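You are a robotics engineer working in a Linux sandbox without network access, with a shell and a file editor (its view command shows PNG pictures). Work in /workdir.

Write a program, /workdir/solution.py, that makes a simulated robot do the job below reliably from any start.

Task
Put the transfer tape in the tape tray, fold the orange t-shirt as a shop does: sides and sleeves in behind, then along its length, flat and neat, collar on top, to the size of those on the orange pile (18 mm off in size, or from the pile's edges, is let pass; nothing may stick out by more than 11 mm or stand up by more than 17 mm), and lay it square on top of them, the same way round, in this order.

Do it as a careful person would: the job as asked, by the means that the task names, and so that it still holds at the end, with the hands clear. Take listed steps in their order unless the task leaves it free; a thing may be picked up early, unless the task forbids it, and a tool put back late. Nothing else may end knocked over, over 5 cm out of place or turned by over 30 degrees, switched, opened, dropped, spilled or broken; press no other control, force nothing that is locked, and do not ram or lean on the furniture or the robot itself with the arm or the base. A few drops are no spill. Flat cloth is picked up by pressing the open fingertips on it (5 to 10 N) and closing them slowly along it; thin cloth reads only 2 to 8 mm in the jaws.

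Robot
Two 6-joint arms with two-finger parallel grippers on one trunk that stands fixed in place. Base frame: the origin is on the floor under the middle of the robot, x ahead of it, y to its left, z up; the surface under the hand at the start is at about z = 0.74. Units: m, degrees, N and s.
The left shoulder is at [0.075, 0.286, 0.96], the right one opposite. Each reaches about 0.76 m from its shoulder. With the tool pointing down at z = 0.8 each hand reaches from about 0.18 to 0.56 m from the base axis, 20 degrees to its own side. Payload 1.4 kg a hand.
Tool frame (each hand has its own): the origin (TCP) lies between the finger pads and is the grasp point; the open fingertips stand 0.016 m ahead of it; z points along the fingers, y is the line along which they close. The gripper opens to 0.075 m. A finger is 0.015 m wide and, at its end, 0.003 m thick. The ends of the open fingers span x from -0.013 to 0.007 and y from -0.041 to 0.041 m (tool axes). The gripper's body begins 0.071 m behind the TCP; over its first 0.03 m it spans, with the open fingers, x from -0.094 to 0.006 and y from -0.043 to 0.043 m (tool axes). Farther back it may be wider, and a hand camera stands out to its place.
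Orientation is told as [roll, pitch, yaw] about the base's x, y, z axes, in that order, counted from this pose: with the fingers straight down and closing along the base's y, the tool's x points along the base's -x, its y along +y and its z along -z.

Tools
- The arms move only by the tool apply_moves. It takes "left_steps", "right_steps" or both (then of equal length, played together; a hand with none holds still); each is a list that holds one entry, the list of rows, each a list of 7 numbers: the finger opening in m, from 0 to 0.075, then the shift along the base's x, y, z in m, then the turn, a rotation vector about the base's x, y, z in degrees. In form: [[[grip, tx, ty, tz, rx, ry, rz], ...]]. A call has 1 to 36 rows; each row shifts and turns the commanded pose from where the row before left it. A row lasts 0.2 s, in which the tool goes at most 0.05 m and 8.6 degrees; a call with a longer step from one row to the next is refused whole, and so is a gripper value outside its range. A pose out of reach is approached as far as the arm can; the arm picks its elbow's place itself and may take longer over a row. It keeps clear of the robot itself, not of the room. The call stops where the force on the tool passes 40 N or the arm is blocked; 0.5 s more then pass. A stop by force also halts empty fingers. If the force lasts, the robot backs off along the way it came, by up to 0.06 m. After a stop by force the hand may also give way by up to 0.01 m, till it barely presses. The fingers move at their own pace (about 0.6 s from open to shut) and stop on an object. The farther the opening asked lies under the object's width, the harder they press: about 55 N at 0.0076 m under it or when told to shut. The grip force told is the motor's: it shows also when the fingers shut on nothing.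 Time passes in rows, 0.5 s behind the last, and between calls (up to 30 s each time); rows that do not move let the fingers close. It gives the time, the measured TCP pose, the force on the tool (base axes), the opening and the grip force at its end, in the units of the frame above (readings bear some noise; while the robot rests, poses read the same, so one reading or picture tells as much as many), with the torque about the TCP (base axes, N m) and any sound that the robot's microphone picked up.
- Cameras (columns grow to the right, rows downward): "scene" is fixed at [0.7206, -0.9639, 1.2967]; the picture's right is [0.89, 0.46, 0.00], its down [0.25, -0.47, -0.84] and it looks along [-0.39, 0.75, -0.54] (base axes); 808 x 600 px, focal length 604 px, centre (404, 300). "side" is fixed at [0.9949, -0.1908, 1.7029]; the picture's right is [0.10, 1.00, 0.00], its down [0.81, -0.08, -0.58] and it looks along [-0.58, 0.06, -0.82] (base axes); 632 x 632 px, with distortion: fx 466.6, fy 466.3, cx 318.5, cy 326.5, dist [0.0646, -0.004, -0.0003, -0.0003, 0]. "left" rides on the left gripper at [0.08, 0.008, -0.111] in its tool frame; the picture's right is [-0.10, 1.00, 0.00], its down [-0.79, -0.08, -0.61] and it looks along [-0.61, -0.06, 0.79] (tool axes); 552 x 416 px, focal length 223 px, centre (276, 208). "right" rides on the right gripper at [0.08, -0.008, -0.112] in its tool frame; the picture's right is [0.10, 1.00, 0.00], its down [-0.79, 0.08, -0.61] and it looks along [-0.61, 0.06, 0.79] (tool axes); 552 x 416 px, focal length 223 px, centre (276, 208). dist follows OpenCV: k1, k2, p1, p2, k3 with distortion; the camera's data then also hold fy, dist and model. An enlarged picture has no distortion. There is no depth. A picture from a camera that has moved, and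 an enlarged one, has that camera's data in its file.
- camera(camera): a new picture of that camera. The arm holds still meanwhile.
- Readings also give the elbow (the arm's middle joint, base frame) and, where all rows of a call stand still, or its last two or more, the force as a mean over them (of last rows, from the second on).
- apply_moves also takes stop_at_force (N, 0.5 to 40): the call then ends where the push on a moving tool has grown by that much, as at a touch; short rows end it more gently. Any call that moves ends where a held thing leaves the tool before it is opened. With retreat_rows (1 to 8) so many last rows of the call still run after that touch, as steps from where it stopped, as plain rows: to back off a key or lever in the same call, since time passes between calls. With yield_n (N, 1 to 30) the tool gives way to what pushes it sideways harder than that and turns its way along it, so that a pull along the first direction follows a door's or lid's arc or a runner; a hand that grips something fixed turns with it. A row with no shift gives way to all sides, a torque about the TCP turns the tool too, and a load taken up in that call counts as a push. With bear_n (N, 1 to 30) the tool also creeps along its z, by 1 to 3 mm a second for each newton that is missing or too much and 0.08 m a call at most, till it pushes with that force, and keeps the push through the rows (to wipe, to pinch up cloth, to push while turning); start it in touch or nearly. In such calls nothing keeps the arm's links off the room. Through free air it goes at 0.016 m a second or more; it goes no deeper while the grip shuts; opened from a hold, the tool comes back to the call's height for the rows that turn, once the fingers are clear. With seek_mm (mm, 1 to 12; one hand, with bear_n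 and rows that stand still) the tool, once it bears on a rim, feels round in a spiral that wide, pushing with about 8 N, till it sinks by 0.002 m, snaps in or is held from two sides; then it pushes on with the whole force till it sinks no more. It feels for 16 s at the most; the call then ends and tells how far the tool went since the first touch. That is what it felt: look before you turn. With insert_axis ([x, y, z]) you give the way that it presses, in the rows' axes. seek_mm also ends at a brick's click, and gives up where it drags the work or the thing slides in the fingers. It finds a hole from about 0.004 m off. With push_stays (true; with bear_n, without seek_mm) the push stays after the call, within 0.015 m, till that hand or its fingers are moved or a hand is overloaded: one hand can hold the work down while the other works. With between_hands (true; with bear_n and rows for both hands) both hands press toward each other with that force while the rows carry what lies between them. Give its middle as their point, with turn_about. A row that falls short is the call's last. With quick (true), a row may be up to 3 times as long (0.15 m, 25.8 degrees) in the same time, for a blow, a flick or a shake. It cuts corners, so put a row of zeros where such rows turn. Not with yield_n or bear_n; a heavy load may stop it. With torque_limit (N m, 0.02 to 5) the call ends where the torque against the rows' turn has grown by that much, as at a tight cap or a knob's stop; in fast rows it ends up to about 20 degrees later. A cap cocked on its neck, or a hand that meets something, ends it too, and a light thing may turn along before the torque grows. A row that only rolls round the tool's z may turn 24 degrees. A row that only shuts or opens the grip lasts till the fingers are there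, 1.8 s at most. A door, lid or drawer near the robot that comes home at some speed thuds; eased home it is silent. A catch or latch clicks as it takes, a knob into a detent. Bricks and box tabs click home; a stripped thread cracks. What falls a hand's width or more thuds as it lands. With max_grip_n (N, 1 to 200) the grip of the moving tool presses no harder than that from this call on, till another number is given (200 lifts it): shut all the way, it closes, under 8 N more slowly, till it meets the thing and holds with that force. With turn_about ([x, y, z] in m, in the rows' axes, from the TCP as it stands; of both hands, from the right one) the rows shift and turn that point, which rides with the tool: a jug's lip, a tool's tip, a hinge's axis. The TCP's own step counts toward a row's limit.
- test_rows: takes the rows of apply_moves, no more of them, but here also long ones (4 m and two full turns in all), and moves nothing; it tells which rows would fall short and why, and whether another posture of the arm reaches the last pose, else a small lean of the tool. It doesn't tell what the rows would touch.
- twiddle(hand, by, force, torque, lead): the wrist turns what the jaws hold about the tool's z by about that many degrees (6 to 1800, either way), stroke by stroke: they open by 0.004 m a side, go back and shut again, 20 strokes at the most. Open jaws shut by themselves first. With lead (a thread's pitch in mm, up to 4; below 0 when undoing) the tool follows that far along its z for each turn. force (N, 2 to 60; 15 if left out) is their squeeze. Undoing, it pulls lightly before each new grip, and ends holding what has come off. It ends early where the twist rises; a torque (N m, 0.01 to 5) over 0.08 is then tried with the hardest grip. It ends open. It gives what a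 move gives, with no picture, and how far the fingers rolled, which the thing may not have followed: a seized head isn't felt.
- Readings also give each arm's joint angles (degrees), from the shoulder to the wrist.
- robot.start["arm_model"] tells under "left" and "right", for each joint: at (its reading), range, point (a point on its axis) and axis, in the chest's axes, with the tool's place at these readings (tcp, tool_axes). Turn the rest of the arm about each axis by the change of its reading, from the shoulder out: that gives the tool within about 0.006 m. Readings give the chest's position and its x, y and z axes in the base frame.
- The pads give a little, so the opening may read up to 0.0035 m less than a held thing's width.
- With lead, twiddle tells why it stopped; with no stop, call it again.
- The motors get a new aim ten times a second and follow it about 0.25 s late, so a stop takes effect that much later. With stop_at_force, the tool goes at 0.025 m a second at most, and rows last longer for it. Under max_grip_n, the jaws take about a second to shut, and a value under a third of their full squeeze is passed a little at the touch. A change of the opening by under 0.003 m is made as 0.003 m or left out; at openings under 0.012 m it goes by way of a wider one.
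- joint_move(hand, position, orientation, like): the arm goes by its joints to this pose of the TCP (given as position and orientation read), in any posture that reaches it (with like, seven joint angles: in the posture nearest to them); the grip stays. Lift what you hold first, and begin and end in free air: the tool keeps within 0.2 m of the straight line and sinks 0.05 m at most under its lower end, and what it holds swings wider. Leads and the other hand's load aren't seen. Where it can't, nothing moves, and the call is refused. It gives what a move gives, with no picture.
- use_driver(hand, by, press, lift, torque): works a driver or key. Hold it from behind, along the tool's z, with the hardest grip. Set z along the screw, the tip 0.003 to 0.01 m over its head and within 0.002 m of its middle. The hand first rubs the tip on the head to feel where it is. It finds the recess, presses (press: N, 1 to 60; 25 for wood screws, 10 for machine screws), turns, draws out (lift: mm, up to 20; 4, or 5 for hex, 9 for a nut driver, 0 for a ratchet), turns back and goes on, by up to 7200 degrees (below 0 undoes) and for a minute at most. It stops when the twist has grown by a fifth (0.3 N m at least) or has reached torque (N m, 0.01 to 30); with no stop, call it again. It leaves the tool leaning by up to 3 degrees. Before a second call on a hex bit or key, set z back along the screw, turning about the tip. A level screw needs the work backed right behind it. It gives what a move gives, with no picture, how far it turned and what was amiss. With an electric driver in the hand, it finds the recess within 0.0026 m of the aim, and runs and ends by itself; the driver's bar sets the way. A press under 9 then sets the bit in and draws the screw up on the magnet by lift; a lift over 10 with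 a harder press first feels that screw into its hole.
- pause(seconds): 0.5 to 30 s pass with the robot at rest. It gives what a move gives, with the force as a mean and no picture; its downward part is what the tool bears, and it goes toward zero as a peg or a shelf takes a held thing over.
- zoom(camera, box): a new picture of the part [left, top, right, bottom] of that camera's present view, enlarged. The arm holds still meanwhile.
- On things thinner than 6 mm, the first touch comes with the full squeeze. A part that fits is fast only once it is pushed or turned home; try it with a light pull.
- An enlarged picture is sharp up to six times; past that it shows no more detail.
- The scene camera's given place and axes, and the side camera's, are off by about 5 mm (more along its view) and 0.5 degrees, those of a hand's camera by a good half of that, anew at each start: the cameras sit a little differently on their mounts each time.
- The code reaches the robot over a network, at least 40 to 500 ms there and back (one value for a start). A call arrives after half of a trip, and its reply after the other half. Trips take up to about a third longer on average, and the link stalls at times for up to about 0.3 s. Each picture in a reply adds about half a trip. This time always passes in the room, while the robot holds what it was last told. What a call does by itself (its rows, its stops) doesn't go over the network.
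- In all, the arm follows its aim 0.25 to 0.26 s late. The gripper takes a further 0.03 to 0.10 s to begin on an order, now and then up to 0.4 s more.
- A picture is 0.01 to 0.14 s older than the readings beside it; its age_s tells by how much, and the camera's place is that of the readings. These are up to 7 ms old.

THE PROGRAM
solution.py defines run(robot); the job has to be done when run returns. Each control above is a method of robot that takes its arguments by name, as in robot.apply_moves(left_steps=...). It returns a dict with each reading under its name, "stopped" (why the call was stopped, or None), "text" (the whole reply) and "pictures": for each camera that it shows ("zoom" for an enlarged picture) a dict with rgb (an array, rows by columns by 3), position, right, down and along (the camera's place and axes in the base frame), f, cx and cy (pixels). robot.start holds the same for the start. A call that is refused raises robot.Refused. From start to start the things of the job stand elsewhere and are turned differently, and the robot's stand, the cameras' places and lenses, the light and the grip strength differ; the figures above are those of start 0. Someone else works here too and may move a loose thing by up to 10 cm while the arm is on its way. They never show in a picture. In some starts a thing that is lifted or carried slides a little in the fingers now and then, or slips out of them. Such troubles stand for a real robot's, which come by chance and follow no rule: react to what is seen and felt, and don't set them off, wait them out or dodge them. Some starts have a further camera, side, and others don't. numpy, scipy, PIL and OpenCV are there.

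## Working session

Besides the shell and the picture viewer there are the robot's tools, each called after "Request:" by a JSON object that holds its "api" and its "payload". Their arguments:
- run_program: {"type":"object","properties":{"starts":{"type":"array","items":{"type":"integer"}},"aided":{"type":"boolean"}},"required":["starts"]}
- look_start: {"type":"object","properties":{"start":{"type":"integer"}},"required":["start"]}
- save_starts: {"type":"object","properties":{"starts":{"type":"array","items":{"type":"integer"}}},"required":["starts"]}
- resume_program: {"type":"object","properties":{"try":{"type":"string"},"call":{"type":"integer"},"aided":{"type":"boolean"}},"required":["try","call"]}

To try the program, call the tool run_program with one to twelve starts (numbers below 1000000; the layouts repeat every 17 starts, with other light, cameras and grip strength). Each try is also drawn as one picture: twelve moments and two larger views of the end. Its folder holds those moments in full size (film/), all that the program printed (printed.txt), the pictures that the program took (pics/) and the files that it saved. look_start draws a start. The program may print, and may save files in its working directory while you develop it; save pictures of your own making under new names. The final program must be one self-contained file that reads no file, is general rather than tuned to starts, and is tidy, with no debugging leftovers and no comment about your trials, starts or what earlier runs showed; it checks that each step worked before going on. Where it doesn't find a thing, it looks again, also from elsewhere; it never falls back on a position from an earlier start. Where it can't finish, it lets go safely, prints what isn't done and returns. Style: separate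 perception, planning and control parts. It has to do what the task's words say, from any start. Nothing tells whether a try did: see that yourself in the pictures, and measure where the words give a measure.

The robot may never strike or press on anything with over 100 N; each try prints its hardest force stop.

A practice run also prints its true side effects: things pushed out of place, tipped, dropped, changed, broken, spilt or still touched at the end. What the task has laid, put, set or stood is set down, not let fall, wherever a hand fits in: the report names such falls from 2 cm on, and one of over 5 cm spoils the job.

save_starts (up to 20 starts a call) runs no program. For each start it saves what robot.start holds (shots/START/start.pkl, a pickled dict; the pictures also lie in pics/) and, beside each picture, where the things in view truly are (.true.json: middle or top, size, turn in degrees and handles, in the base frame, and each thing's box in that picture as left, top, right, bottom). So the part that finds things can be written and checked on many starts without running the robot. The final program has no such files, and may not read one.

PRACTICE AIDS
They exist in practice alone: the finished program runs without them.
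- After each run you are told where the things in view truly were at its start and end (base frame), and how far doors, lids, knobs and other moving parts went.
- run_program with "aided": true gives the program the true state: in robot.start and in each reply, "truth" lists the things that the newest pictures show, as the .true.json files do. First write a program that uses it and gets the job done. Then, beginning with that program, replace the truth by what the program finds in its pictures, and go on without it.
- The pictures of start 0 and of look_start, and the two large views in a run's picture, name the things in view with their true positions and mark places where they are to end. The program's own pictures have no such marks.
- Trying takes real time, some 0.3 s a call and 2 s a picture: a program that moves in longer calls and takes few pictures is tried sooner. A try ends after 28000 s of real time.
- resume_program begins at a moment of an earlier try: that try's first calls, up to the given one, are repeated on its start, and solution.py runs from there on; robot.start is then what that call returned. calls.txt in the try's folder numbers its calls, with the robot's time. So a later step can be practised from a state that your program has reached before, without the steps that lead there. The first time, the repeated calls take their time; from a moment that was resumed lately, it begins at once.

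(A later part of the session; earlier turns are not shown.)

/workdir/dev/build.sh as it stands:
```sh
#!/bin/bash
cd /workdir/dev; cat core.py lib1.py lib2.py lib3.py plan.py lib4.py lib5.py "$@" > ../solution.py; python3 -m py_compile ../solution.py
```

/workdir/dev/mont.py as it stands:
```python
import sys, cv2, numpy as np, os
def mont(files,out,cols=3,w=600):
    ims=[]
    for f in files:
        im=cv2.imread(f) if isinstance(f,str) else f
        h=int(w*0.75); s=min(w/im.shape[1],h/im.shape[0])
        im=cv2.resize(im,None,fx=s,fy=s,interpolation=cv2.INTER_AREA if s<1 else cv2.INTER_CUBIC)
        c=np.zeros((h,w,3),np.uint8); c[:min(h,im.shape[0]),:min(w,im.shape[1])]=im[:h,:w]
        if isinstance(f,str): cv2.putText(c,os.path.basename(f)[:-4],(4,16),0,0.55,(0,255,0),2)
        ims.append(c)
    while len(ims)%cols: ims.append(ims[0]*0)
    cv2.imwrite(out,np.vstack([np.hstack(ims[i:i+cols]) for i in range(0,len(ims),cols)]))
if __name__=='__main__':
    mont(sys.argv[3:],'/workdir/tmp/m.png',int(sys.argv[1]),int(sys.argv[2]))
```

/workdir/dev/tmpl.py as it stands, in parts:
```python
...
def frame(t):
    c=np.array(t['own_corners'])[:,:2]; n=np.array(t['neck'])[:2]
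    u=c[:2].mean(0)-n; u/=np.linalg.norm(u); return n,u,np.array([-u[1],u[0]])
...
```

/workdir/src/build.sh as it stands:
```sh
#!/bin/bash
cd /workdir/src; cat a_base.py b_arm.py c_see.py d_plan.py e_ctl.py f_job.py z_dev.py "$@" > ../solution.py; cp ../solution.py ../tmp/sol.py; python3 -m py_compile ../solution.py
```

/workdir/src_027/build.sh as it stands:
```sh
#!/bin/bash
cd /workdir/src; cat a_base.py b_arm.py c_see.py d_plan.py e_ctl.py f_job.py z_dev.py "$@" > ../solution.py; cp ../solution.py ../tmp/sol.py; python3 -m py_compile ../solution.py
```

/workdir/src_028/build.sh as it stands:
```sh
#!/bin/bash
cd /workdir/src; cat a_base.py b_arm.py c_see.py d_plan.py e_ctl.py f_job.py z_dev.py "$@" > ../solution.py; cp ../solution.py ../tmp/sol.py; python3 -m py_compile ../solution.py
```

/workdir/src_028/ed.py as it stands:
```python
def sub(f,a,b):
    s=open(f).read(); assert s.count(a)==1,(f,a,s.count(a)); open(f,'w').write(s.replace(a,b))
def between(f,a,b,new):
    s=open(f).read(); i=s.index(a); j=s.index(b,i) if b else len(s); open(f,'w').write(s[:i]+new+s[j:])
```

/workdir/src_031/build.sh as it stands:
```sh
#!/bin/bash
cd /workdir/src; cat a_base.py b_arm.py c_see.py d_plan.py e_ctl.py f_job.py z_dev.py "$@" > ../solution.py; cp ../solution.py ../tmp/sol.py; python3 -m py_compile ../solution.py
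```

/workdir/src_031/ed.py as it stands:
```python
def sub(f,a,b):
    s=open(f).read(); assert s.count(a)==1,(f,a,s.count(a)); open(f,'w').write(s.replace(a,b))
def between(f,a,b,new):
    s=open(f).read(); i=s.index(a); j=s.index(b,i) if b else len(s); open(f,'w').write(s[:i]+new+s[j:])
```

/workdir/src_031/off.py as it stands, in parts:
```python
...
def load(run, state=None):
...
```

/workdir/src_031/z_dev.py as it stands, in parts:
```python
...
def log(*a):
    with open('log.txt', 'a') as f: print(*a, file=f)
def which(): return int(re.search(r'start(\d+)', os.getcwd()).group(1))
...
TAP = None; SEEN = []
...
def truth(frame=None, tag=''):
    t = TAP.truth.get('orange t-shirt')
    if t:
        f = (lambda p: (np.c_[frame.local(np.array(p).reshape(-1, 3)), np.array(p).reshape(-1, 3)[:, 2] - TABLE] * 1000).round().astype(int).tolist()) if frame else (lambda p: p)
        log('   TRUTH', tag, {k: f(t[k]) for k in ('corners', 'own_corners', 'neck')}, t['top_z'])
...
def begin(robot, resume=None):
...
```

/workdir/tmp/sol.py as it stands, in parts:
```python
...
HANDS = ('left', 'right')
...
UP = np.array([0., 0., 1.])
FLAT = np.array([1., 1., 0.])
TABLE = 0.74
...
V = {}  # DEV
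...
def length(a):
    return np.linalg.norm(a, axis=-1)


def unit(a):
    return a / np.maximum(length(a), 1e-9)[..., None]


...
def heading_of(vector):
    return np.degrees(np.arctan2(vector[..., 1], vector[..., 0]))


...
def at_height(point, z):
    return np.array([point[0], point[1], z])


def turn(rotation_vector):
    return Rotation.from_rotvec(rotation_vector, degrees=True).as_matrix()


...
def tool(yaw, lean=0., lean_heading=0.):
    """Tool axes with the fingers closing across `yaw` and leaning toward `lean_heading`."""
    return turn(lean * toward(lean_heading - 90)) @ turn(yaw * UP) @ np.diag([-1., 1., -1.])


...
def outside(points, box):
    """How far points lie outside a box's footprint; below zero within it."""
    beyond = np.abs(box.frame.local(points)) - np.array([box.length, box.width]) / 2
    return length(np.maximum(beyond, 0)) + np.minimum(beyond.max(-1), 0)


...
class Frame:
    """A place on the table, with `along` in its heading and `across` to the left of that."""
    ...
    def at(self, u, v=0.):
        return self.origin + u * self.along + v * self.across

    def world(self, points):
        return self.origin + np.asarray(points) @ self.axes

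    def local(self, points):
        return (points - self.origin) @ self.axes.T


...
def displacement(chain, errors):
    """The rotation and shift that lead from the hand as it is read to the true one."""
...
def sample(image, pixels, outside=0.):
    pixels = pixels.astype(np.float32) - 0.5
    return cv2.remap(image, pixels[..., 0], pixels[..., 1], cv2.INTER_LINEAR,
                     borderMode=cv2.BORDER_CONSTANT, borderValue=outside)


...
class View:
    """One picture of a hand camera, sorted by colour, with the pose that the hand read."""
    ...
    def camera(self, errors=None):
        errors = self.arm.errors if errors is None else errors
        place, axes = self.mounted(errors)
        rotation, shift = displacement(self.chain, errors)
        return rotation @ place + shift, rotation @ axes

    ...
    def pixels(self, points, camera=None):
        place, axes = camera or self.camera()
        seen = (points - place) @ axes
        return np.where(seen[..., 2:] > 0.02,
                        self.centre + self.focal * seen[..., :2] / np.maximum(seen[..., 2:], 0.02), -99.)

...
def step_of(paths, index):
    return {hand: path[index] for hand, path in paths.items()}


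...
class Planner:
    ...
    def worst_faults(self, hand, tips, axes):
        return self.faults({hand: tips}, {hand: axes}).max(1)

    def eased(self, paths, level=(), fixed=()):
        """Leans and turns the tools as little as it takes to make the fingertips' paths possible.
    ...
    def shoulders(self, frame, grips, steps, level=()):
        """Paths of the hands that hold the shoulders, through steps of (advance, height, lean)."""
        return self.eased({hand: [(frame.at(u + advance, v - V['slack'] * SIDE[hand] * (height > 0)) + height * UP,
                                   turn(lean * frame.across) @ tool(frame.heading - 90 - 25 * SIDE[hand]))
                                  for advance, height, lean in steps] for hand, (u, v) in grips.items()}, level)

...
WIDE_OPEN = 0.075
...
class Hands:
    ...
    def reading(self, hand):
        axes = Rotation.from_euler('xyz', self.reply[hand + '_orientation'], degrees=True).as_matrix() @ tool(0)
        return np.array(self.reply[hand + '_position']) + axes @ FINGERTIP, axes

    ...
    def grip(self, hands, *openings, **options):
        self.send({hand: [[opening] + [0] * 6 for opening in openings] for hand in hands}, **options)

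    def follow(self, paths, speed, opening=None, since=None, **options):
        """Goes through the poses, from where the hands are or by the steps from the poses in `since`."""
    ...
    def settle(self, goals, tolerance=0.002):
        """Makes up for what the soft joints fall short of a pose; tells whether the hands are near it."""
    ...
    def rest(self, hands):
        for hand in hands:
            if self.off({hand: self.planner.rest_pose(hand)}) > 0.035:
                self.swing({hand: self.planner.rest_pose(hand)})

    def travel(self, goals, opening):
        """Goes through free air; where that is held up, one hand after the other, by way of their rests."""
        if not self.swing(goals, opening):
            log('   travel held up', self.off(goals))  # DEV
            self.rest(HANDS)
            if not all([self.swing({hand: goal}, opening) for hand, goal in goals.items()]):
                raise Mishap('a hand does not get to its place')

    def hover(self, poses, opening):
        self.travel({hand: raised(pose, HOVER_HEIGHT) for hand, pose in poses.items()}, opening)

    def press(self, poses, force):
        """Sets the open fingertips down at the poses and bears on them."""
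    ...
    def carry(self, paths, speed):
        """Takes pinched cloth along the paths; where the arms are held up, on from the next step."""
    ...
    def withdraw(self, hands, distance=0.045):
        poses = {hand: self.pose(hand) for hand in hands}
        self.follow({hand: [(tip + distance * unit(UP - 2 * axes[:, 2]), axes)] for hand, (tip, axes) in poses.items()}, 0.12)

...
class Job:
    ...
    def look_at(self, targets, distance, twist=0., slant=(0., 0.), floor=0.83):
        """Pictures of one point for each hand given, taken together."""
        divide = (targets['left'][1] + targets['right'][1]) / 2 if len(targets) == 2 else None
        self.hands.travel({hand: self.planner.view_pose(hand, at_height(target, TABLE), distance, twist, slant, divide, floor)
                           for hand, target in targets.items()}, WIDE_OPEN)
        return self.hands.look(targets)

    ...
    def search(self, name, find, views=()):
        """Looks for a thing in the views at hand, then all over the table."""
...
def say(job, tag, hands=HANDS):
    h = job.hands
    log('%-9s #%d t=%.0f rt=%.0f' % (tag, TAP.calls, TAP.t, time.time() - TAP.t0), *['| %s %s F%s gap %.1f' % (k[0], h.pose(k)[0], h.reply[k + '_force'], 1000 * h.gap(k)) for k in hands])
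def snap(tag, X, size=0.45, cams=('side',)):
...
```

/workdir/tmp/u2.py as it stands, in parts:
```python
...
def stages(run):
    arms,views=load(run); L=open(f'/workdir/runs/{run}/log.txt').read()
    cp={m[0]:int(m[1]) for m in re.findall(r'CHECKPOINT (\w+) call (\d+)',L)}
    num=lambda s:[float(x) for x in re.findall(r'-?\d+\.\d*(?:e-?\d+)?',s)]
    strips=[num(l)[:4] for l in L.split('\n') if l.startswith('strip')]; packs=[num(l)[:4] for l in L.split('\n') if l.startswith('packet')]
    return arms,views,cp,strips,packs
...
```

View /workdir/tmp/m.png

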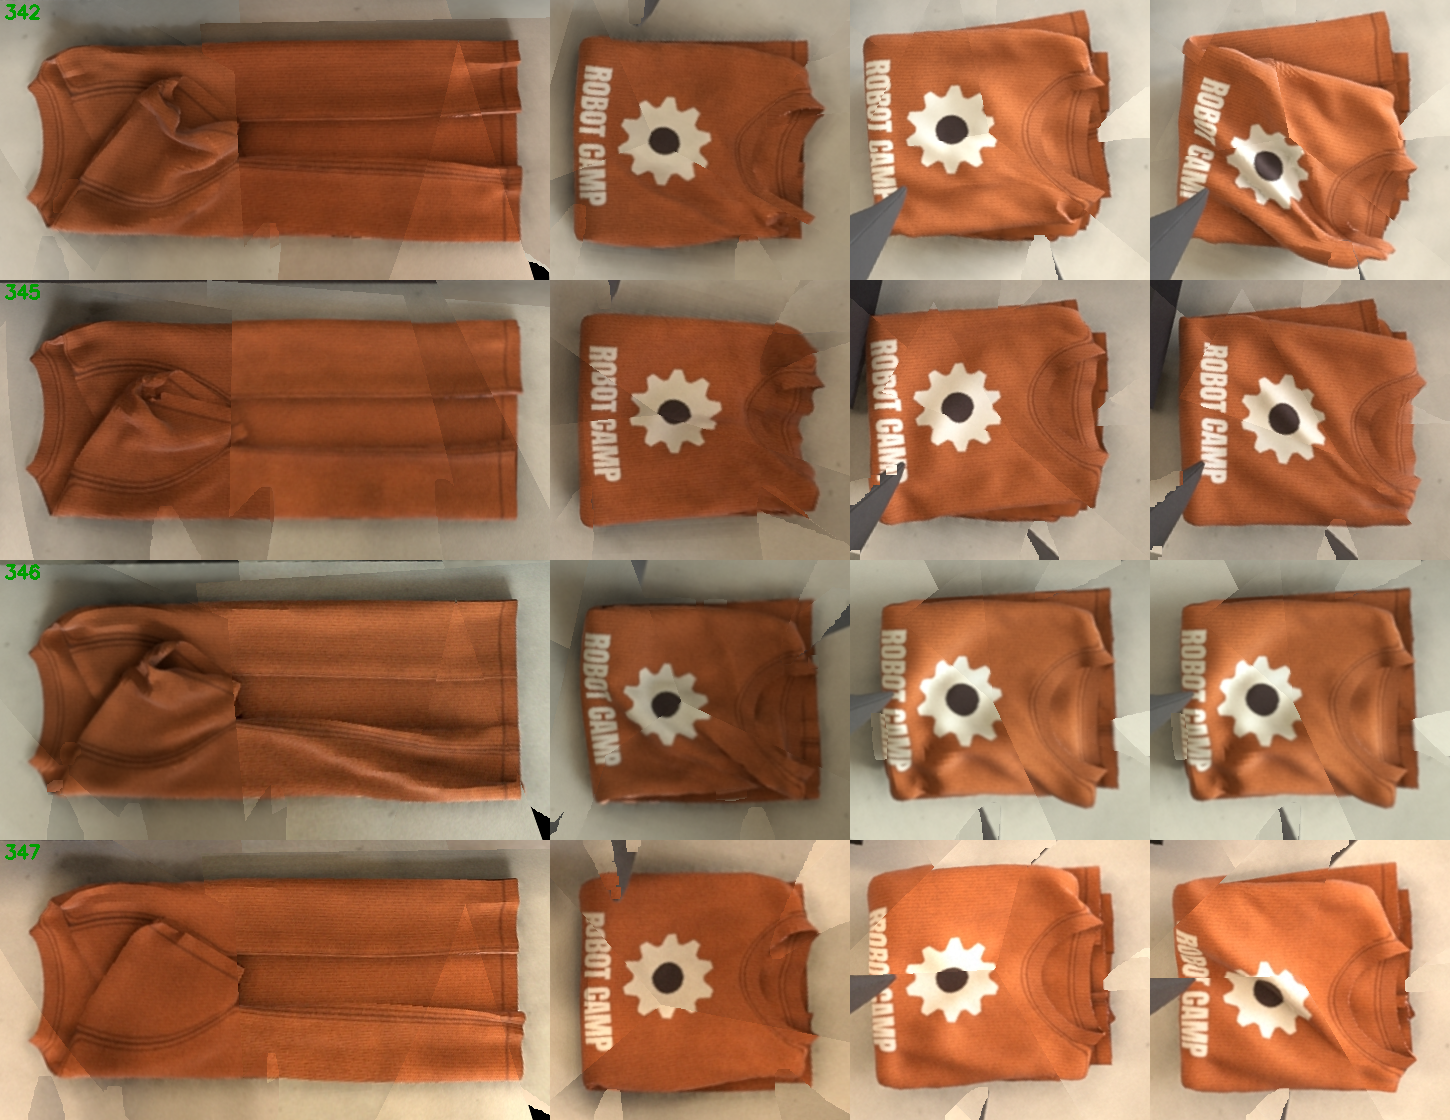

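```bash
cd /workdir; for d in runs/033_start* runs/031_start*; do echo "${d##*start} $(grep -E 'TRUTH|ONPILE' $d/log.txt | sed -E 's/.*neck.: \[\[([^]]*)\]\]\} ([0-9.]+)/(\1) \2/; s/.*ONPILE.*\] (0\.[0-9]+) pile.*/P\1/' | tr '\n' ' ') | $(grep '   hem' $d/log.txt | cut -c8-32)"; done; python3 - <<'E'
import json
for t in json.load(open('/workdir/shots/0/pics/000_scene.true.json')).get('things',[]) if isinstance(json.load(open('/workdir/shots/0/pics/000_scene.true.json')),dict) else json.load(open('/workdir/shots/0/pics/000_scene.true.json')):
    if 'shirt' in t['name']: print(t)
E
```

```text
336  | 
337 (2, -8, 2) 0.772 (2, -5, 2) 0.77 (38, -3, 25) 0.796 (38, -10, 25) 0.797 P0.816 P0.813  | [0.2167 0.0109] 2.5506352
338 (2, -7, 2) 0.78 (1, -6, 2) 0.78 (101, -9, 6) 0.78 (102, -10, 6) 0.778 P0.82 P0.815 P0.817  | [0.216  0.0066] 1.4981945
339 (2, -11, 2) 0.783 (0, -9, 2) 0.781 (95, -18, 20) 0.792 (97, -21, 17) 0.793 P0.831 P0.832  | [0.2232 0.0106] 2.4901051
340 (2, 1, 2) 0.772 (2, 8, 2) 0.764 (95, 2, 6) 0.786 (98, 2, 6) 0.787 P0.824  | [ 0.2224 -0.0129] 2.78527
341 (11, -6, 2) 0.779 (5, -5, 2) 0.778 (95, -7, 6) 0.782 (94, -8, 6) 0.779 P0.82 P0.82  | [0.2162 0.0185] 2.0087722
342 (3, -5, 2) 0.777 (1, -1, 2) 0.779 (99, -23, 18) 0.777 (102, -24, 18) 0.775 P0.813 P0.819 P0.828 P0.828  | [ 0.2238 -0.0128] 2.58382
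343  | 
344  | 
345 (2, 4, 2) 0.772 (1, 4, 2) 0.769 (107, -4, 5) 0.774 (106, -2, 4) 0.774 P0.814 P0.815 P0.814 P0.816 P0.818 P0.81  | [0.2125 0.0161] -0.240269
346 (1, -12, 2) 0.777 (2, -10, 2) 0.771 (101, -24, 10) 0.78 (99, -25, 8) 0.779 P0.82  | [ 0.2216 -0.0009] 3.65830
347 (2, -10, 2) 0.768 (3, -8, 2) 0.769 (102, -8, 7) 0.78 (103, -9, 6) 0.78 P0.819 P0.822 P0.827  | [0.216  0.0166] 4.0665489
324 (2, -3, 2) 0.761 (3, 0, 2) 0.762 (100, -4, 6) 0.79 (101, -5, 6) 0.79 P0.815 P0.814 P0.817 P0.813  | [ 0.2292 -0.0044] 4.96349
325 (4, -17, 2) 0.767  | 
326  | 
327 (2, -15, 2) 0.777 (5, -15, 2) 0.773 (54, -18, 30) 0.791 (58, -22, 27) 0.792 P0.819 P0.816 P0.816  | [ 0.2163 -0.007 ] 4.10381
328  | 
329  | 
330 (3, -11, 2) 0.764 (5, -3, 2) 0.767  | [ 0.2358 -0.0086] 4.52059
331 (3, -12, 2) 0.768 (3, -9, 2) 0.767 (38, -20, 26) 0.795 (46, -19, 23) 0.796 P0.826 P0.818 P0.817 P0.819  | [ 0.2185 -0.0157] 0.70449
332 (2, -7, 2) 0.785 (3, -4, 2) 0.773 (107, -7, 10) 0.783 (105, -11, 10) 0.781 P0.82 P0.821 P0.822 P0.823  | [0.222  0.0102] -1.794640
333 (3, -3, 2) 0.768 (5, -2, 2) 0.761 (5, -4, 2) 0.761 (97, -11, 8) 0.79 (96, -11, 9) 0.788 P0.817  | [ 0.2295 -0.0065] -1.1256
334 (-2, -16, 2) 0.777 (3, -21, 2) 0.776  | [ 0.22   -0.0097] 0.01373
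335 (2, -11, 2) 0.767 (4, -9, 2) 0.765 (101, -21, 16) 0.782 (102, -20, 15) 0.781 P0.822 P0.822  | [ 0.222  -0.0082] 2.25249
{'name': 'orange t-shirt', 'centre': [0.42, -0.09, 0.742], 'corners': [[0.691, -0.255, 0.742], [0.667, 0.109, 0.743], [0.276, 0.176, 0.743], [0.311, -0.372, 0.743]], 'top_z': 0.748, 'own_corners': [[0.691, -0.255, 0.742], [0.667, 0.109, 0.743], [0.276, 0.176, 0.743], [0.311, -0.372, 0.743]], 'lies_open': 1.0, 'neck': [0.196, -0.104, 0.742], 'box': [343, 214, 647, 389]}
{'name': 'folded orange t-shirt', 'centre': [0.277, -0.566, 0.771], 'size': [0.215, 0.244, 0.021], 'yaw': -91.0, 'tilt': 0, 'foot_top_z': [0.761, 0.781], 'box': [118, 349, 355, 508]}
{'name': 'folded orange t-shirt', 'centre': [0.275, -0.576, 0.75], 'size': [0.215, 0.244, 0.021], 'yaw': -94.0, 'tilt': 0, 'foot_top_z': [0.738, 0.762], 'box': [116, 421, 349, 524]}
```

```bash
cd /workdir/src; cat >> z_dev.py <<'E'
def side_view(job, hand, target, tag, azimuth=None, base_z=TABLE):
    hands, P = job.hands, job.planner; opts = []
    for x, y, off, lean in product(np.arange(0.3, 0.62, 0.04), np.arange(-0.6, 0.4, 0.05), (-48, 48), (30, 40)):
        tip = np.array([x, y, 0.785]); d = length((target - tip) * FLAT); yaw = heading_of(target - tip) + off
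        if 0.25 < d < 0.65 and outside(tip, P.pile) > 0.08: opts.append((tip, tool(yaw, lean, yaw), d))
    f = P.worst_faults(hand, np.array([o[0] for o in opts]), np.array([o[1] for o in opts]))
    cost = 100 * f + np.array([o[2] + (0 if azimuth is None else abs((heading_of(target - o[0]) - azimuth + 90) % 180 - 90) / 30) for o in opts])
    tip, axes, _ = opts[cost.argmin()]
    hands.travel({hand: (tip, axes)}, WIDE_OPEN); v = hands.look([hand])[0]; c, A = v.camera()
    look = unit((target - c) * FLAT); right = np.cross(look, UP)
    G = np.dstack(np.meshgrid(np.arange(-0.18, 0.18, 0.0005), np.arange(0.09, -0.02, -0.0005)))
    pts = at_height(target, base_z) + G[..., :1] * right + G[..., 1:] * UP
    px = v.pixels(pts).reshape(-1, 2); lo, hi = np.maximum(px.min(0) - 2, 0), np.minimum(px.max(0) + 2, [552, 416])
    z = TAP.zoom(camera=hand, box=[int(lo[0]), int(lo[1]), int(hi[0]), int(hi[1])])['pictures']['zoom']
    zv = View(z, hands.arms[hand], hands.reading(hand), 0.075)
    R = zv.given_axes @ v.given_axes.T; rot, sh = displacement(v.chain, v.arm.errors)
    Az = rot @ v.given_axes @ turn(v.arm.errors[15:18]) @ v.given_axes.T @ zv.given_axes
    im = sample(z['rgb'][:, :, ::-1].copy(), zv.pixels(pts, (c, Az)))
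    for h in (0, 21, 38): im[180 - 2 * h, ::6] = (0, 255, 0)
    t = TAP.truth.get('orange t-shirt')
    cv2.putText(im, '%d %s az %.0f camz %.0f top %.0f' % (which(), tag, heading_of(look), 1000 * (c[2] - base_z), 1000 * (t['top_z'] - base_z) if t else 0), (4, 16), 0, 0.5, (0, 200, 0), 1)
    TAP.n += 1; cv2.imwrite('s%02d_%s.jpg' % (TAP.n, tag), im)
E
cat > x4.py <<'E'
def main(robot):
    V.update(spread=0.006)
    job = begin(robot, '/workdir/runs/033_start%d/state_lay_on_pile.pkl' % which()); hands = job.hands; P = job.planner; pile = P.pile
    TAP.start.update({k: v for k, v in robot.start.items() if k.startswith(('left_', 'right_'))}); hands.reply = TAP.start
    def views(tag):
        hands.rest(['right']); side_view(job, 'left', pile.frame.origin, tag, pile.frame.heading + 90, 0.781); hands.rest(['left'])
    views('drop')
    side_view(job, 'right', pile.frame.origin, 'drop', pile.frame.heading, 0.781)
    for u, v in ((-0.09, 0.05), (-0.09, -0.05), (-0.03, 0), (0.03, 0)):
        pose = P.eased({'right': [(at_height(pile.frame.at(u, v), 0.81), tool(pile.frame.heading))]}, level=[0])['right'][0]
        hands.hover({'right': pose}, 0.06); hands.press({'right': pose}, 4); hands.withdraw(['right'], 0.07); hands.look(['right']); log(u, v, TAP.truth.get('orange t-shirt'))
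    views('pat')
E
./build.sh x4.py; grep CHECKPOINT ../runs/033_start340/log.txt ../runs/033_start347/log.txt; tail -3 ../runs/033_start340/calls.txt | cut -c1-200; wc -l ../runs/033_start340/calls.txt
```

```text
../runs/033_start340/log.txt:== CHECKPOINT survey call 46 t=69 rt=60
../runs/033_start340/log.txt:== CHECKPOINT put_tape_away call 97 t=148 rt=162
../runs/033_start340/log.txt:== CHECKPOINT fold_first_side call 134 t=216 rt=504
../runs/033_start340/log.txt:== CHECKPOINT fold_second_side call 154 t=249 rt=617
../runs/033_start340/log.txt:== CHECKPOINT fold_in_half call 202 t=338 rt=1125
../runs/033_start340/log.txt:== CHECKPOINT lay_on_pile call 251 t=430 rt=1502
../runs/033_start340/log.txt:== CHECKPOINT square_on_pile call 261 t=445 rt=1516
../runs/033_start347/log.txt:== CHECKPOINT survey call 46 t=56 rt=53
../runs/033_start347/log.txt:== CHECKPOINT put_tape_away call 94 t=118 rt=154
../runs/033_start347/log.txt:== CHECKPOINT fold_first_side call 128 t=174 rt=466
../runs/033_start347/log.txt:== CHECKPOINT fold_second_side call 150 t=211 rt=652
../runs/033_start347/log.txt:== CHECKPOINT fold_in_half call 200 t=288 rt=1009
../runs/033_start347/log.txt:== CHECKPOINT lay_on_pile call 248 t=354 rt=1257
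../runs/033_start347/log.txt:== CHECKPOINT square_on_pile call 302 t=426 rt=1486
260 445.8 s camera
261 446.6 s zoom
262 452.1 s apply_moves
262 ../runs/033_start340/calls.txt
```

```bash
cd /workdir; cat > tmp/u3.py <<'E'
import sys,glob,re; sys.path.insert(0,'/workdir/tmp')
from sol import *
num=lambda s:[float(x) for x in re.findall(r'-?\d+\.\d*(?:e-?\d+)?',s)]
for r in sys.argv[1:]:
  for d in sorted(glob.glob(f'/workdir/runs/{r}_start*')):
    L=open(d+'/log.txt').read().split('\n')
    hi=[i for i,l in enumerate(L) if l.startswith('   hem')]
    if not hi: continue
    i=hi[-1]; st=[num(l) for l in L[:i] if l.startswith('strip')][-1]; h=num(L[i]); pk=[j for j,l in enumerate(L) if l.startswith('packet')]
    if not pk: continue
    p=num(L[pk[0]]); S=Frame(st[:2],st[3]); H=Frame(S.at(*h[:2]),S.heading+h[2]); P=Frame(p[:2],p[3])
    t=re.search(r"'neck': \[\[(.*?)\]\]\} (\S+)",L[pk[0]+1]); n=[int(x) for x in t.group(1).split(',')]
    gaps=[re.sub(r' +',' ',l) for l in L[i-4:pk[0]] if 'carried' in l or 'shut' in l]
    print(d[-3:],'hem moved',(1000*H.local(P.at(p[5]/2))).round(),'fold',(1000*H.local(P.at(-p[5]/2))).round(),'turn %.1f'%p[4],'L %.0f'%(1000*p[5]),'neck',(1000*H.local(P.at(n[0]/1000,n[1]/1000))).round(),n[2],t.group(2),gaps[0][5:],gaps[-1][8:])
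E
python3 tmp/u3.py 031 033
```

```text
324 hem moved [ 2. -7.] fold [-241.   -7.] turn -0.2 L 243 neck [-19. -11.] 6 0.79  [ 4. -4.3 4.5] [1.5 3.3 0.1] [0.0033, 0.0033]  [ 1.3 -4.5 5.2] [ 0.9 -3.2 6.6] [0.0031, 0.0033]
327 hem moved [42.  5.] fold [-192.  -10.] turn 3.8 L 235 neck [-20. -17.] 30 0.791  [ 4.5 -6.3 8.1] [1.3 2.7 0.9] [0.0023, 0.0023]  [ 4.6 -3.4 3.3] [-3.4 -2.2 10.6] [0.0023, 0.0023]
331 hem moved [23. 10.] fold [-211.  -33.] turn 10.3 L 238 neck [-53. -24.] 26 0.795  [ 3.3 -4.4 6.5] [1.2 2.6 0.5] [0.002, 0.0042]  [ 2.9 -3.6 4. ] [0.5 0.2 7.8] [0.0019, 0.004]
332 hem moved [52. 12.] fold [-197.  -49.] turn 13.7 L 257 neck [33. -0.] 10 0.783  [ 5.3 -3.5 6.7] [ 0.8 4.1 -0.1] [0.0039, 0.0031]  [ 0.6 -1.5 1.9] [-0.8 0.3 7.3] [0.0036, 0.0031]
333 hem moved [-2. -1.] fold [-244.  -29.] turn 6.6 L 243 neck [-25. -15.] 8 0.79  [ 5.3 -1.6 6.8] [ 1.8 2.7 -0.9] [0.0034, 0.0027]  [-0.1 -2.2 1.8] [-0.3 -2. 7. ] [0.0029, 0.0027]
335 hem moved [10.  7.] fold [-229.   -7.] turn 3.3 L 240 neck [ -8. -15.] 16 0.782  [ 3.5 -3.2 6.4] [2.6 2.6 0.1] [0.0029, 0.0034]  [ 1. -4. 3.4] [-1. -3.4 7.5] [0.0025, 0.0033]
337 hem moved [47. -1.] fold [-177.  -23.] turn 5.7 L 225 neck [-27. -11.] 25 0.796  [ 7.8 -6.1 6.3] [0.3 5.2 2.9] [0.0037, 0.0034]  [ 0. -3.3 2.5] [-0.8 -0.6 8. ] [0.0034, 0.0034]
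338 hem moved [24. -2.] fold [-209.   50.] turn -12.4 L 239 neck [ 4. -6.] 6 0.78  [ 7.5 -7.2 7.2] [-0.5 4.6 -0.1] [0.0035, 0.0023]  [ 1.8 -3.8 3.8] [2. 0.2 3.6] [0.0035, 0.0023]
339 hem moved [48. -7.] fold [-194.   17.] turn -5.6 L 244 neck [ 20. -22.] 20 0.792  [ 5.1 -6.3 8.4] [0.9 2.3 2. ] [0.0033, 0.004]  [ 1.4 -2.7 4.7] [ 0.6 -3.1 8. ] [0.0031, 0.0037]
340 hem moved [41. 16.] fold [-196.  -36.] turn 12.4 L 242 neck [15. 13.] 6 0.786  [ 5.2 -7.7 5.8] [-0.4 1.7 1.3] [0.0034, 0.0034]  [ 1.3 -1.8 10.8] [-1.1 -5.1 7.3] [0.0031, 0.0031]
341 hem moved [-0. -8.] fold [-241.   10.] turn -4.4 L 241 neck [-26. -13.] 6 0.782  [ 4.5 -7.1 5. ] [1.2 3. 1.1] [0.0041, 0.0027]  [ 0. -4.6 4.1] [ 0.3 -2.9 5. ] [0.0039, 0.0026]
342 hem moved [39.  4.] fold [-213.    5.] turn -0.1 L 252 neck [ 12. -19.] 18 0.777  [ 6. -7.4 6.5] [ 0.9 1.7 -0.1] [0.0034, 0.0031]  [ 1.8 -2.6 10.5] [ 0.8 -4.3 7.1] [0.0031, 0.0031]
345 hem moved [41.  3.] fold [-205.  -15.] turn 4.2 L 247 neck [25. -2.] 5 0.774  [ 5.5 -5.3 5.4] [0.8 2.5 1.3] [0.0032, 0.0032]  [ 4. -3.7 4.3] [ 0.6 -2.1 6.3] [0.0029, 0.0029]
346 hem moved [11.  2.] fold [-234.   14.] turn -2.9 L 246 neck [-12. -21.] 10 0.78  [ 5.2 -4.6 5.6] [0.8 1.6 1.1] [0.0039, 0.003]  [ 2. -3.7 10.4] [ 0.1 -1.5 4.9] [0.0037, 0.003]
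347 hem moved [27. -6.] fold [-211.   47.] turn -12.6 L 244 neck [ 6. -9.] 7 0.78  [ 4.7 -7.3 5.6] [1.7 1.9 1.8] [0.0034, 0.0027]  [ 1.3 -5.5 5.5] [-0.1 0.1 1.9] [0.0034, 0.0023]
```

```bash
cd /workdir/src; cat > x5.py <<'E'
def next_variant():
    q = open('/workdir/tmp/queue').read().split('\n'); open('/workdir/tmp/queue', 'w').write('\n'.join(q[1:])); log('VARIANT', q[0]); return eval('dict(%s)' % q[0])
def main(robot):
    V.update(less=0.005,taper=0.005,settle=0,spsi=0,depth=0.02,inset=0.018,slack=0.003,short=0.03,spread=0.006)
    P = dict(h=0.016, lean=20, op=0.02, way=0.06, rise=0, speed=0.06, pull=0, side=0); P.update(next_variant())
    d = '/workdir/runs/033_start%d/' % which()
    job = begin(robot, d + 'state_fold_second_side.pkl'); hands = job.hands; hands.reply = TAP.pause(seconds=0.5); hands.opening = dict.fromkeys(HANDS, 0)
    num = lambda s: [float(x) for x in re.findall(r'-?\d+\.\d*(?:e-?\d+)?', s)]
    L = open(d + 'log.txt').read().split('\n'); i = [i for i, l in enumerate(L) if l.startswith('   hem')][-1]
    st = [num(l) for l in L[:i] if l.startswith('strip')][-1]; h = num(L[i]); S = Frame(st[:2], st[3]); hem = Frame(S.at(*h[:2]), S.heading + h[2])
    grips = {'left': h[3:5], 'right': h[5:7]}; a = P['lean']
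    steps = P.get('steps') or [(-0.185, 0.215, 0), (-0.12, 0.16, a / 3), (-0.06, 0.105, a * 2 / 3), (-0.015, 0.05, a), (0, P['h'] + 0.006, a), (P['pull'], P['h'], a)]
    paths = job.planner.shoulders(hem, {hand: (-u - V['short'], v) for hand, (u, v) in grips.items()}, steps); log(job.planner.last)
    hands.carry({hand: [hands.pose(hand)] + path[:-1] for hand, path in paths.items()}, 0.12)
    ends = step_of(paths, -1); hands.settle(ends); say(job, 'laid'); snap('laid', hem.at(-0.06), 0.22, ('scene',))
    way = P['way'] * hem.along + P['rise'] * UP
    if not P.get('fly'): hands.grip(ends, P['op']); snap('open', hem.at(-0.06), 0.22, ('scene',))
    hands.follow(job.planner.eased({hand: [(tip + share * way, axes) for share in (0.5, 1)] for hand, (tip, axes) in ends.items()}), P['speed'], P['op']); say(job, 'stroked')
    snap('stroked', hem.at(-0.04), 0.22, ('scene',))
    hands.withdraw(ends); hands.rest(['left']); v = job.look_at({'right': hem.at(-0.1)}, 0.34, 0, (0, 0), 0.87); truth(hem)
    G = np.dstack(np.meshgrid(np.arange(-0.28, 0.08, 0.001), np.arange(0.15, -0.15, -0.001))); pts = hem.world(G) + 0.015 * UP
    cv2.imwrite('o.jpg', sample(cv2.imdecode(SEEN[-1][2]['rgb'], 1)[:, :, ::-1].copy(), v[0].pixels(pts)))
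    if P['side']: side_view(job, 'right', hem.at(-0.1), 'packet', hem.heading + 90)
E
./build.sh x5.py; cd ..; python3 - <<'E'
import pickle,re
for s in (337,339,340,346):
    d=f'/workdir/runs/033_start{s}/'; cp={m[0]:int(m[1]) for m in re.findall(r'CHECKPOINT (\w+) call (\d+)',open(d+'log.txt').read())}
    print(s,cp,[(x[0],x[1][0]) for x in pickle.load(open(d+'seen.pkl','rb')) if cp['fold_in_half']-22<x[0]<=cp['fold_in_half']])
E
printf 'side=1\nh=0.028,side=1\nh=0.018,rise=0.03\nh=0.024,op=0.05,way=0.08\n' > tmp/queue
```

```text
337 {'survey': 48, 'put_tape_away': 99, 'fold_first_side': 133, 'fold_second_side': 179, 'fold_in_half': 227, 'lay_on_pile': 278, 'square_on_pile': 309} [(206, 'r'), (210, 'l'), (211, 'r'), (219, 'l'), (220, 'r')]
339 {'survey': 47, 'put_tape_away': 100, 'fold_first_side': 135, 'fold_second_side': 157, 'fold_in_half': 203, 'lay_on_pile': 251, 'square_on_pile': 283} [(182, 'l'), (183, 'r'), (186, 'l'), (187, 'r'), (195, 'l'), (196, 'r')]
340 {'survey': 46, 'put_tape_away': 97, 'fold_first_side': 134, 'fold_second_side': 154, 'fold_in_half': 202, 'lay_on_pile': 251, 'square_on_pile': 261} [(184, 'l'), (185, 'r'), (194, 'l'), (195, 'r')]
346 {'survey': 49, 'put_tape_away': 100, 'fold_first_side': 135, 'fold_second_side': 156, 'fold_in_half': 207, 'lay_on_pile': 257, 'square_on_pile': 267} [(187, 'l'), (188, 'r'), (191, 'l'), (192, 'r'), (200, 'l'), (201, 'r')]
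```

Request:
{"api": "resume_program", "payload": {"try": "033_start337", "call": 220, "aided": true}}

```text
start 337: the program ran to its end; ended at 324 s after 21 calls; force stops 0; side effects: none; picture: runs/036_start337/film.png
truly, at the start (base frame, m): transfer tape middle [0.665, -0.256, 0.75], turned 87.0 degrees; tape tray top [0.5, 0.5, 0.744], turned -90.0 degrees; orange t-shirt middle [0.412, 0.091, 0.742], its own corners (two of the hem, then the upper outer ends) [[0.681, -0.076, 0.742], [0.661, 0.288, 0.743], [0.27, 0.358, 0.743], [0.301, -0.19, 0.743]], the middle of its top edge [0.188, 0.079, 0.742], 100% lying open; folded orange t-shirt middle [0.313, -0.324, 0.771], turned -67.0 degrees; folded orange t-shirt middle [0.315, -0.329, 0.75], turned -70.0 degrees; tape tray middle [0.5, 0.5, 0.754], turned -90.0 degrees
truly, at the end (base frame, m): transfer tape middle [0.489, 0.497, 0.754], turned -174.0 degrees; tape tray top [0.5, 0.5, 0.744], turned -90.0 degrees; orange t-shirt middle [0.399, 0.055, 0.753], its own corners (two of the hem, then the upper outer ends) [[0.434, 0.154, 0.747], [0.48, 0.126, 0.757], [0.376, 0.102, 0.756], [0.468, 0.054, 0.753]], the middle of its top edge [0.424, 0.081, 0.766], 25% lying open; folded orange t-shirt middle [0.313, -0.324, 0.771], turned -67.0 degrees; folded orange t-shirt middle [0.315, -0.329, 0.75], turned -70.0 degrees; tape tray middle [0.5, 0.5, 0.754], turned -90.0 degrees
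truly, parts that move: blue mailer tuck flap turns from 90 (shut) to 0 (open) degrees: -0 at the start, -0 to -0 on the way, -0 at the end
```

Request:
{"api": "resume_program", "payload": {"try": "033_start337", "call": 220, "aided": true}}

```text
start 337: the program ran to its end; ended at 320 s after 18 calls; force stops 0; side effects: none; picture: runs/037_start337/film.png
truly, at the start (base frame, m): transfer tape middle [0.665, -0.256, 0.75], turned 87.0 degrees; tape tray top [0.5, 0.5, 0.744], turned -90.0 degrees; orange t-shirt middle [0.412, 0.091, 0.742], its own corners (two of the hem, then the upper outer ends) [[0.681, -0.076, 0.742], [0.661, 0.288, 0.743], [0.27, 0.358, 0.743], [0.301, -0.19, 0.743]], the middle of its top edge [0.188, 0.079, 0.742], 100% lying open; folded orange t-shirt middle [0.313, -0.324, 0.771], turned -67.0 degrees; folded orange t-shirt middle [0.315, -0.329, 0.75], turned -70.0 degrees; tape tray middle [0.5, 0.5, 0.754], turned -90.0 degrees
truly, at the end (base frame, m): transfer tape middle [0.489, 0.497, 0.754], turned -174.0 degrees; tape tray top [0.5, 0.5, 0.744], turned -90.0 degrees; orange t-shirt middle [0.369, 0.024, 0.752], its own corners (two of the hem, then the upper outer ends) [[0.41, 0.119, 0.747], [0.454, 0.085, 0.751], [0.353, 0.076, 0.756], [0.438, 0.016, 0.754]], the middle of its top edge [0.452, 0.116, 0.742], 27% lying open; folded orange t-shirt middle [0.313, -0.324, 0.771], turned -67.0 degrees; folded orange t-shirt middle [0.315, -0.329, 0.75], turned -70.0 degrees; tape tray middle [0.5, 0.5, 0.754], turned -90.0 degrees
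```

```bash
cd /workdir; for r in 036 037; do cat runs/${r}_start337/log.txt | cut -c1-230; done; python3 dev/mont.py 5 400 runs/036_start337/{z0*,o.jpg,s0*} runs/037_start337/{z0*,o.jpg,s0*}; ls runs/036_start337
```

```text
VARIANT side=1
(np.float64(0.025069541337491286), array([12.,  7.,  0., 25., 15.,  1.]))
   carried [-1.1 -4.   2.5] [-1.9 -1.2  8.2] [0.0034, 0.0034]
laid      #184 t=305 rt=36 | l [0.3387 0.1121 0.7593] F[0.4, -0.7, 3.5] gap 3.4 | r [0.4598 0.0185 0.7592] F[-1.8, -1.1, 2.3] gap 3.1
stroked   #189 t=312 rt=84 | l [0.3712 0.1645 0.7537] F[-1.0, -1.3, 1.3] gap 20.4 | r [0.4955 0.0632 0.7584] F[-2.4, -1.7, 1.1] gap 20.4
   TRUTH  {'corners': [[58, -93, 2], [34, 101, 10], [-177, 80, 8], [-146, -119, 14]], 'own_corners': [[39, 26, 7], [45, -28, 17], [-38, 40, 16], [-19, -63, 13]], 'neck': [[-25, -11, 26]]} 0.795
VARIANT h=0.028,side=1
(np.float64(0.025774696271102515), array([12.,  8.,  0., 27., 15.,  1.]))
   carried [ 0.  -2.5  1.2] [-2.5 -1.   6.4] [0.0034, 0.0034]
laid      #182 t=303 rt=26 | l [0.3377 0.1121 0.7705] F[0.0, -1.0, 0.2] gap 3.4 | r [0.4584 0.0175 0.7695] F[-0.8, -1.4, 0.7] gap 3.4
stroked   #187 t=311 rt=62 | l [0.3713 0.164  0.768 ] F[-0.2, -1.5, -1.0] gap 19.4 | r [0.5001 0.0648 0.772 ] F[1.6, 0.6, 0.4] gap 20.4
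   TRUTH  {'corners': [[19, -91, 18], [-4, 95, 12], [-216, 96, 7], [-211, -105, 7]], 'own_corners': [[-3, 23, 7], [-3, -32, 11], [-72, 42, 16], [-67, -62, 14]], 'neck': [[20, -12, 2]]} 0.775
calls.txt
film
film.png
log.txt
o.jpg
pics
printed.txt
s04_packet.jpg
seen.pkl
solution.py
z01_laid_scene.jpg
z02_open_scene.jpg
z03_stroked_scene.jpg
```

View /workdir/tmp/m.png

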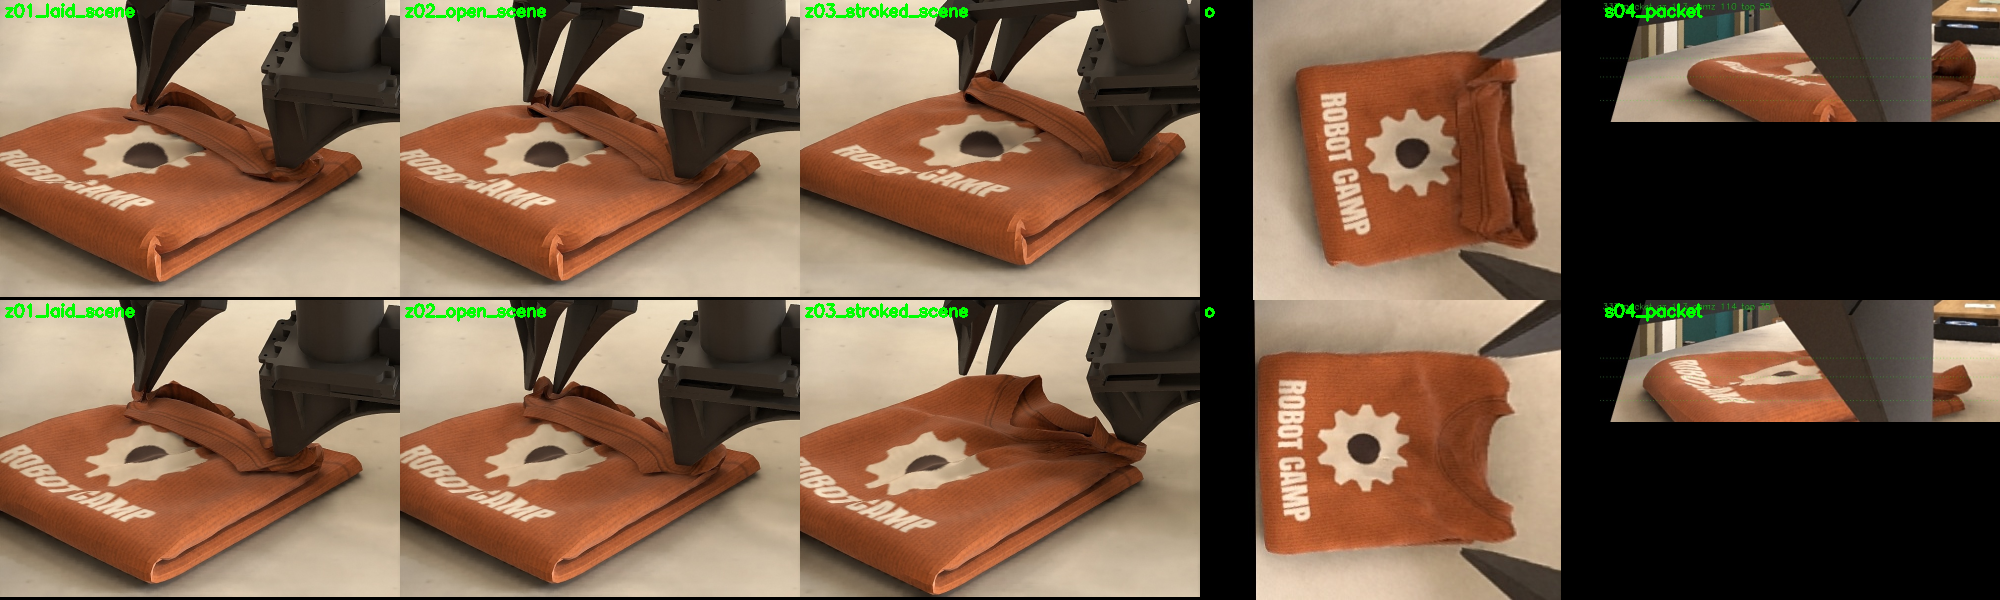

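```bash
cd /workdir/src; python3 - <<'E'
from ed import *
sub('z_dev.py',"(-48, 48), (30, 40)","(-36, 36), (35, 45)")
sub('z_dev.py',"hands.travel({hand: (tip, axes)}, WIDE_OPEN); v","hands.travel({hand: (tip, axes)}, 0.002); v")
sub('x5.py',"    hands.carry({hand: [hands.pose(hand)] + path[:-1] for hand, path in paths.items()}, 0.12)\n",
"""    if P.get('film'):
        snap('lift', hem.at(-0.15) + 0.1 * UP, 0.36, ('scene',))
        for k in range(3): hands.follow({hand: [path[k]] for hand, path in paths.items()}, 0.12); say(job, 'step'); snap('step', hem.at(-0.15) + 0.1 * UP, 0.36, ('scene',))
        paths = step_of(paths, slice(3, None))
    hands.carry({hand: [hands.pose(hand)] + path[:-1] for hand, path in paths.items()}, 0.12)
""")
sub('x5.py',"; snap('open', hem.at(-0.06), 0.22, ('scene',))","")
sub('x5.py',"    snap('stroked', hem.at(-0.04), 0.22, ('scene',))\n","")
E
./build.sh x5.py; cd ..; cat > tmp/queue <<'E'
h=0.028,film=1
h=0.028,film=1,side=1,steps=[(-0.205,0.19,0),(-0.135,0.175,7),(-0.06,0.125,13),(-0.015,0.06,20),(0,0.034,20),(0,0.028,20)]
E
```

```text
(no output)
```

Request:
{"api": "resume_program", "payload": {"try": "033_start337", "call": 220, "aided": true}}

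```text
start 337: the program ran to its end; ended at 319 s after 19 calls; force stops 0; side effects: none; picture: runs/038_start337/film.png
truly, at the start (base frame, m): transfer tape middle [0.665, -0.256, 0.75], turned 87.0 degrees; tape tray top [0.5, 0.5, 0.744], turned -90.0 degrees; orange t-shirt middle [0.412, 0.091, 0.742], its own corners (two of the hem, then the upper outer ends) [[0.681, -0.076, 0.742], [0.661, 0.288, 0.743], [0.27, 0.358, 0.743], [0.301, -0.19, 0.743]], the middle of its top edge [0.188, 0.079, 0.742], 100% lying open; folded orange t-shirt middle [0.313, -0.324, 0.771], turned -67.0 degrees; folded orange t-shirt middle [0.315, -0.329, 0.75], turned -70.0 degrees; tape tray middle [0.5, 0.5, 0.754], turned -90.0 degrees
truly, at the end (base frame, m): transfer tape middle [0.489, 0.497, 0.754], turned -174.0 degrees; tape tray top [0.5, 0.5, 0.744], turned -90.0 degrees; orange t-shirt middle [0.366, 0.023, 0.752], its own corners (two of the hem, then the upper outer ends) [[0.41, 0.119, 0.748], [0.455, 0.085, 0.751], [0.347, 0.07, 0.756], [0.432, 0.011, 0.754]], the middle of its top edge [0.449, 0.113, 0.742], 27% lying open; tape tray middle [0.5, 0.5, 0.754], turned -90.0 degrees; folded orange t-shirt middle [0.313, -0.324, 0.771], turned -67.0 degrees; folded orange t-shirt middle [0.315, -0.329, 0.75], turned -70.0 degrees
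```

Request:
{"api": "resume_program", "payload": {"try": "033_start337", "call": 220, "aided": true}}

```text
start 337: the program ran to its end; ended at 324 s after 24 calls; force stops 0; side effects: none; picture: runs/039_start337/film.png
truly, at the start (base frame, m): transfer tape middle [0.665, -0.256, 0.75], turned 87.0 degrees; tape tray top [0.5, 0.5, 0.744], turned -90.0 degrees; orange t-shirt middle [0.412, 0.091, 0.742], its own corners (two of the hem, then the upper outer ends) [[0.681, -0.076, 0.742], [0.661, 0.288, 0.743], [0.27, 0.358, 0.743], [0.301, -0.19, 0.743]], the middle of its top edge [0.188, 0.079, 0.742], 100% lying open; folded orange t-shirt middle [0.313, -0.324, 0.771], turned -67.0 degrees; folded orange t-shirt middle [0.315, -0.329, 0.75], turned -70.0 degrees; tape tray middle [0.5, 0.5, 0.754], turned -90.0 degrees
truly, at the end (base frame, m): transfer tape middle [0.489, 0.497, 0.754], turned -174.0 degrees; tape tray top [0.5, 0.5, 0.744], turned -90.0 degrees; orange t-shirt middle [0.37, 0.027, 0.751], its own corners (two of the hem, then the upper outer ends) [[0.411, 0.119, 0.747], [0.454, 0.085, 0.75], [0.359, 0.078, 0.751], [0.44, 0.02, 0.754]], the middle of its top edge [0.454, 0.124, 0.742], 27% lying open; folded orange t-shirt middle [0.313, -0.324, 0.771], turned -67.0 degrees; folded orange t-shirt middle [0.315, -0.329, 0.75], turned -70.0 degrees; tape tray middle [0.5, 0.5, 0.754], turned -90.0 degrees
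```

```bash
cd /workdir; for r in 038 039; do cat runs/${r}_start337/log.txt | grep -E "TRUTH|step|Err" | cut -c1-230; done; python3 dev/mont.py 6 330 runs/038_start337/{z0*,o.jpg} runs/039_start337/{z0*,o.jpg,s0*}
```

```text
step      #183 t=301 rt=14 | l [ 0.2228 -0.0354  0.9549] F[1.3, -1.9, 0.9] gap 3.7 | r [ 0.3447 -0.1298  0.9628] F[-1.8, 0.9, 0.5] gap 3.4
step      #185 t=302 rt=21 | l [0.2648 0.0188 0.9015] F[0.9, -1.2, -0.7] gap 3.7 | r [ 0.3841 -0.0745  0.9009] F[-1.0, -1.2, -0.4] gap 3.4
step      #187 t=303 rt=28 | l [0.3005 0.0652 0.8505] F[0.3, -1.6, 1.5] gap 3.4 | r [ 0.4216 -0.029   0.8464] F[-3.0, -1.6, -0.6] gap 3.4
   TRUTH  {'corners': [[18, -90, 15], [12, 85, 25], [-216, 98, 18], [-209, -103, 12]], 'own_corners': [[-3, 23, 8], [-2, -33, 11], [-81, 43, 16], [-75, -61, 14]], 'neck': [[16, -11, 2]]} 0.774
VARIANT h=0.028,film=1,side=1,steps=[(-0.205,0.19,0),(-0.135,0.175,7),(-0.06,0.125,13),(-0.015,0.06,20),(0,0.034,20),(0,0.028,20)]
step      #183 t=301 rt=17 | l [ 0.2088 -0.0507  0.9322] F[0.7, 0.0, 0.4] gap 3.7 | r [ 0.3323 -0.1441  0.9386] F[-0.6, 1.2, 0.7] gap 3.4
step      #185 t=302 rt=23 | l [0.2563 0.0066 0.915 ] F[1.2, -2.3, -0.4] gap 3.7 | r [ 0.3755 -0.0876  0.915 ] F[0.8, -0.4, -0.1] gap 3.4
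step      #187 t=304 rt=31 | l [0.3015 0.066  0.8709] F[-1.2, -0.2, 0.6] gap 3.4 | r [ 0.4218 -0.0295  0.8662] F[-2.2, -1.1, -0.7] gap 3.4
   TRUTH  {'corners': [[23, -89, 13], [19, 87, 24], [-213, 99, 10], [-211, -102, 8]], 'own_corners': [[-3, 22, 7], [-3, -32, 10], [-67, 38, 11], [-63, -61, 14]], 'neck': [[28, -8, 2]]} 0.771
```

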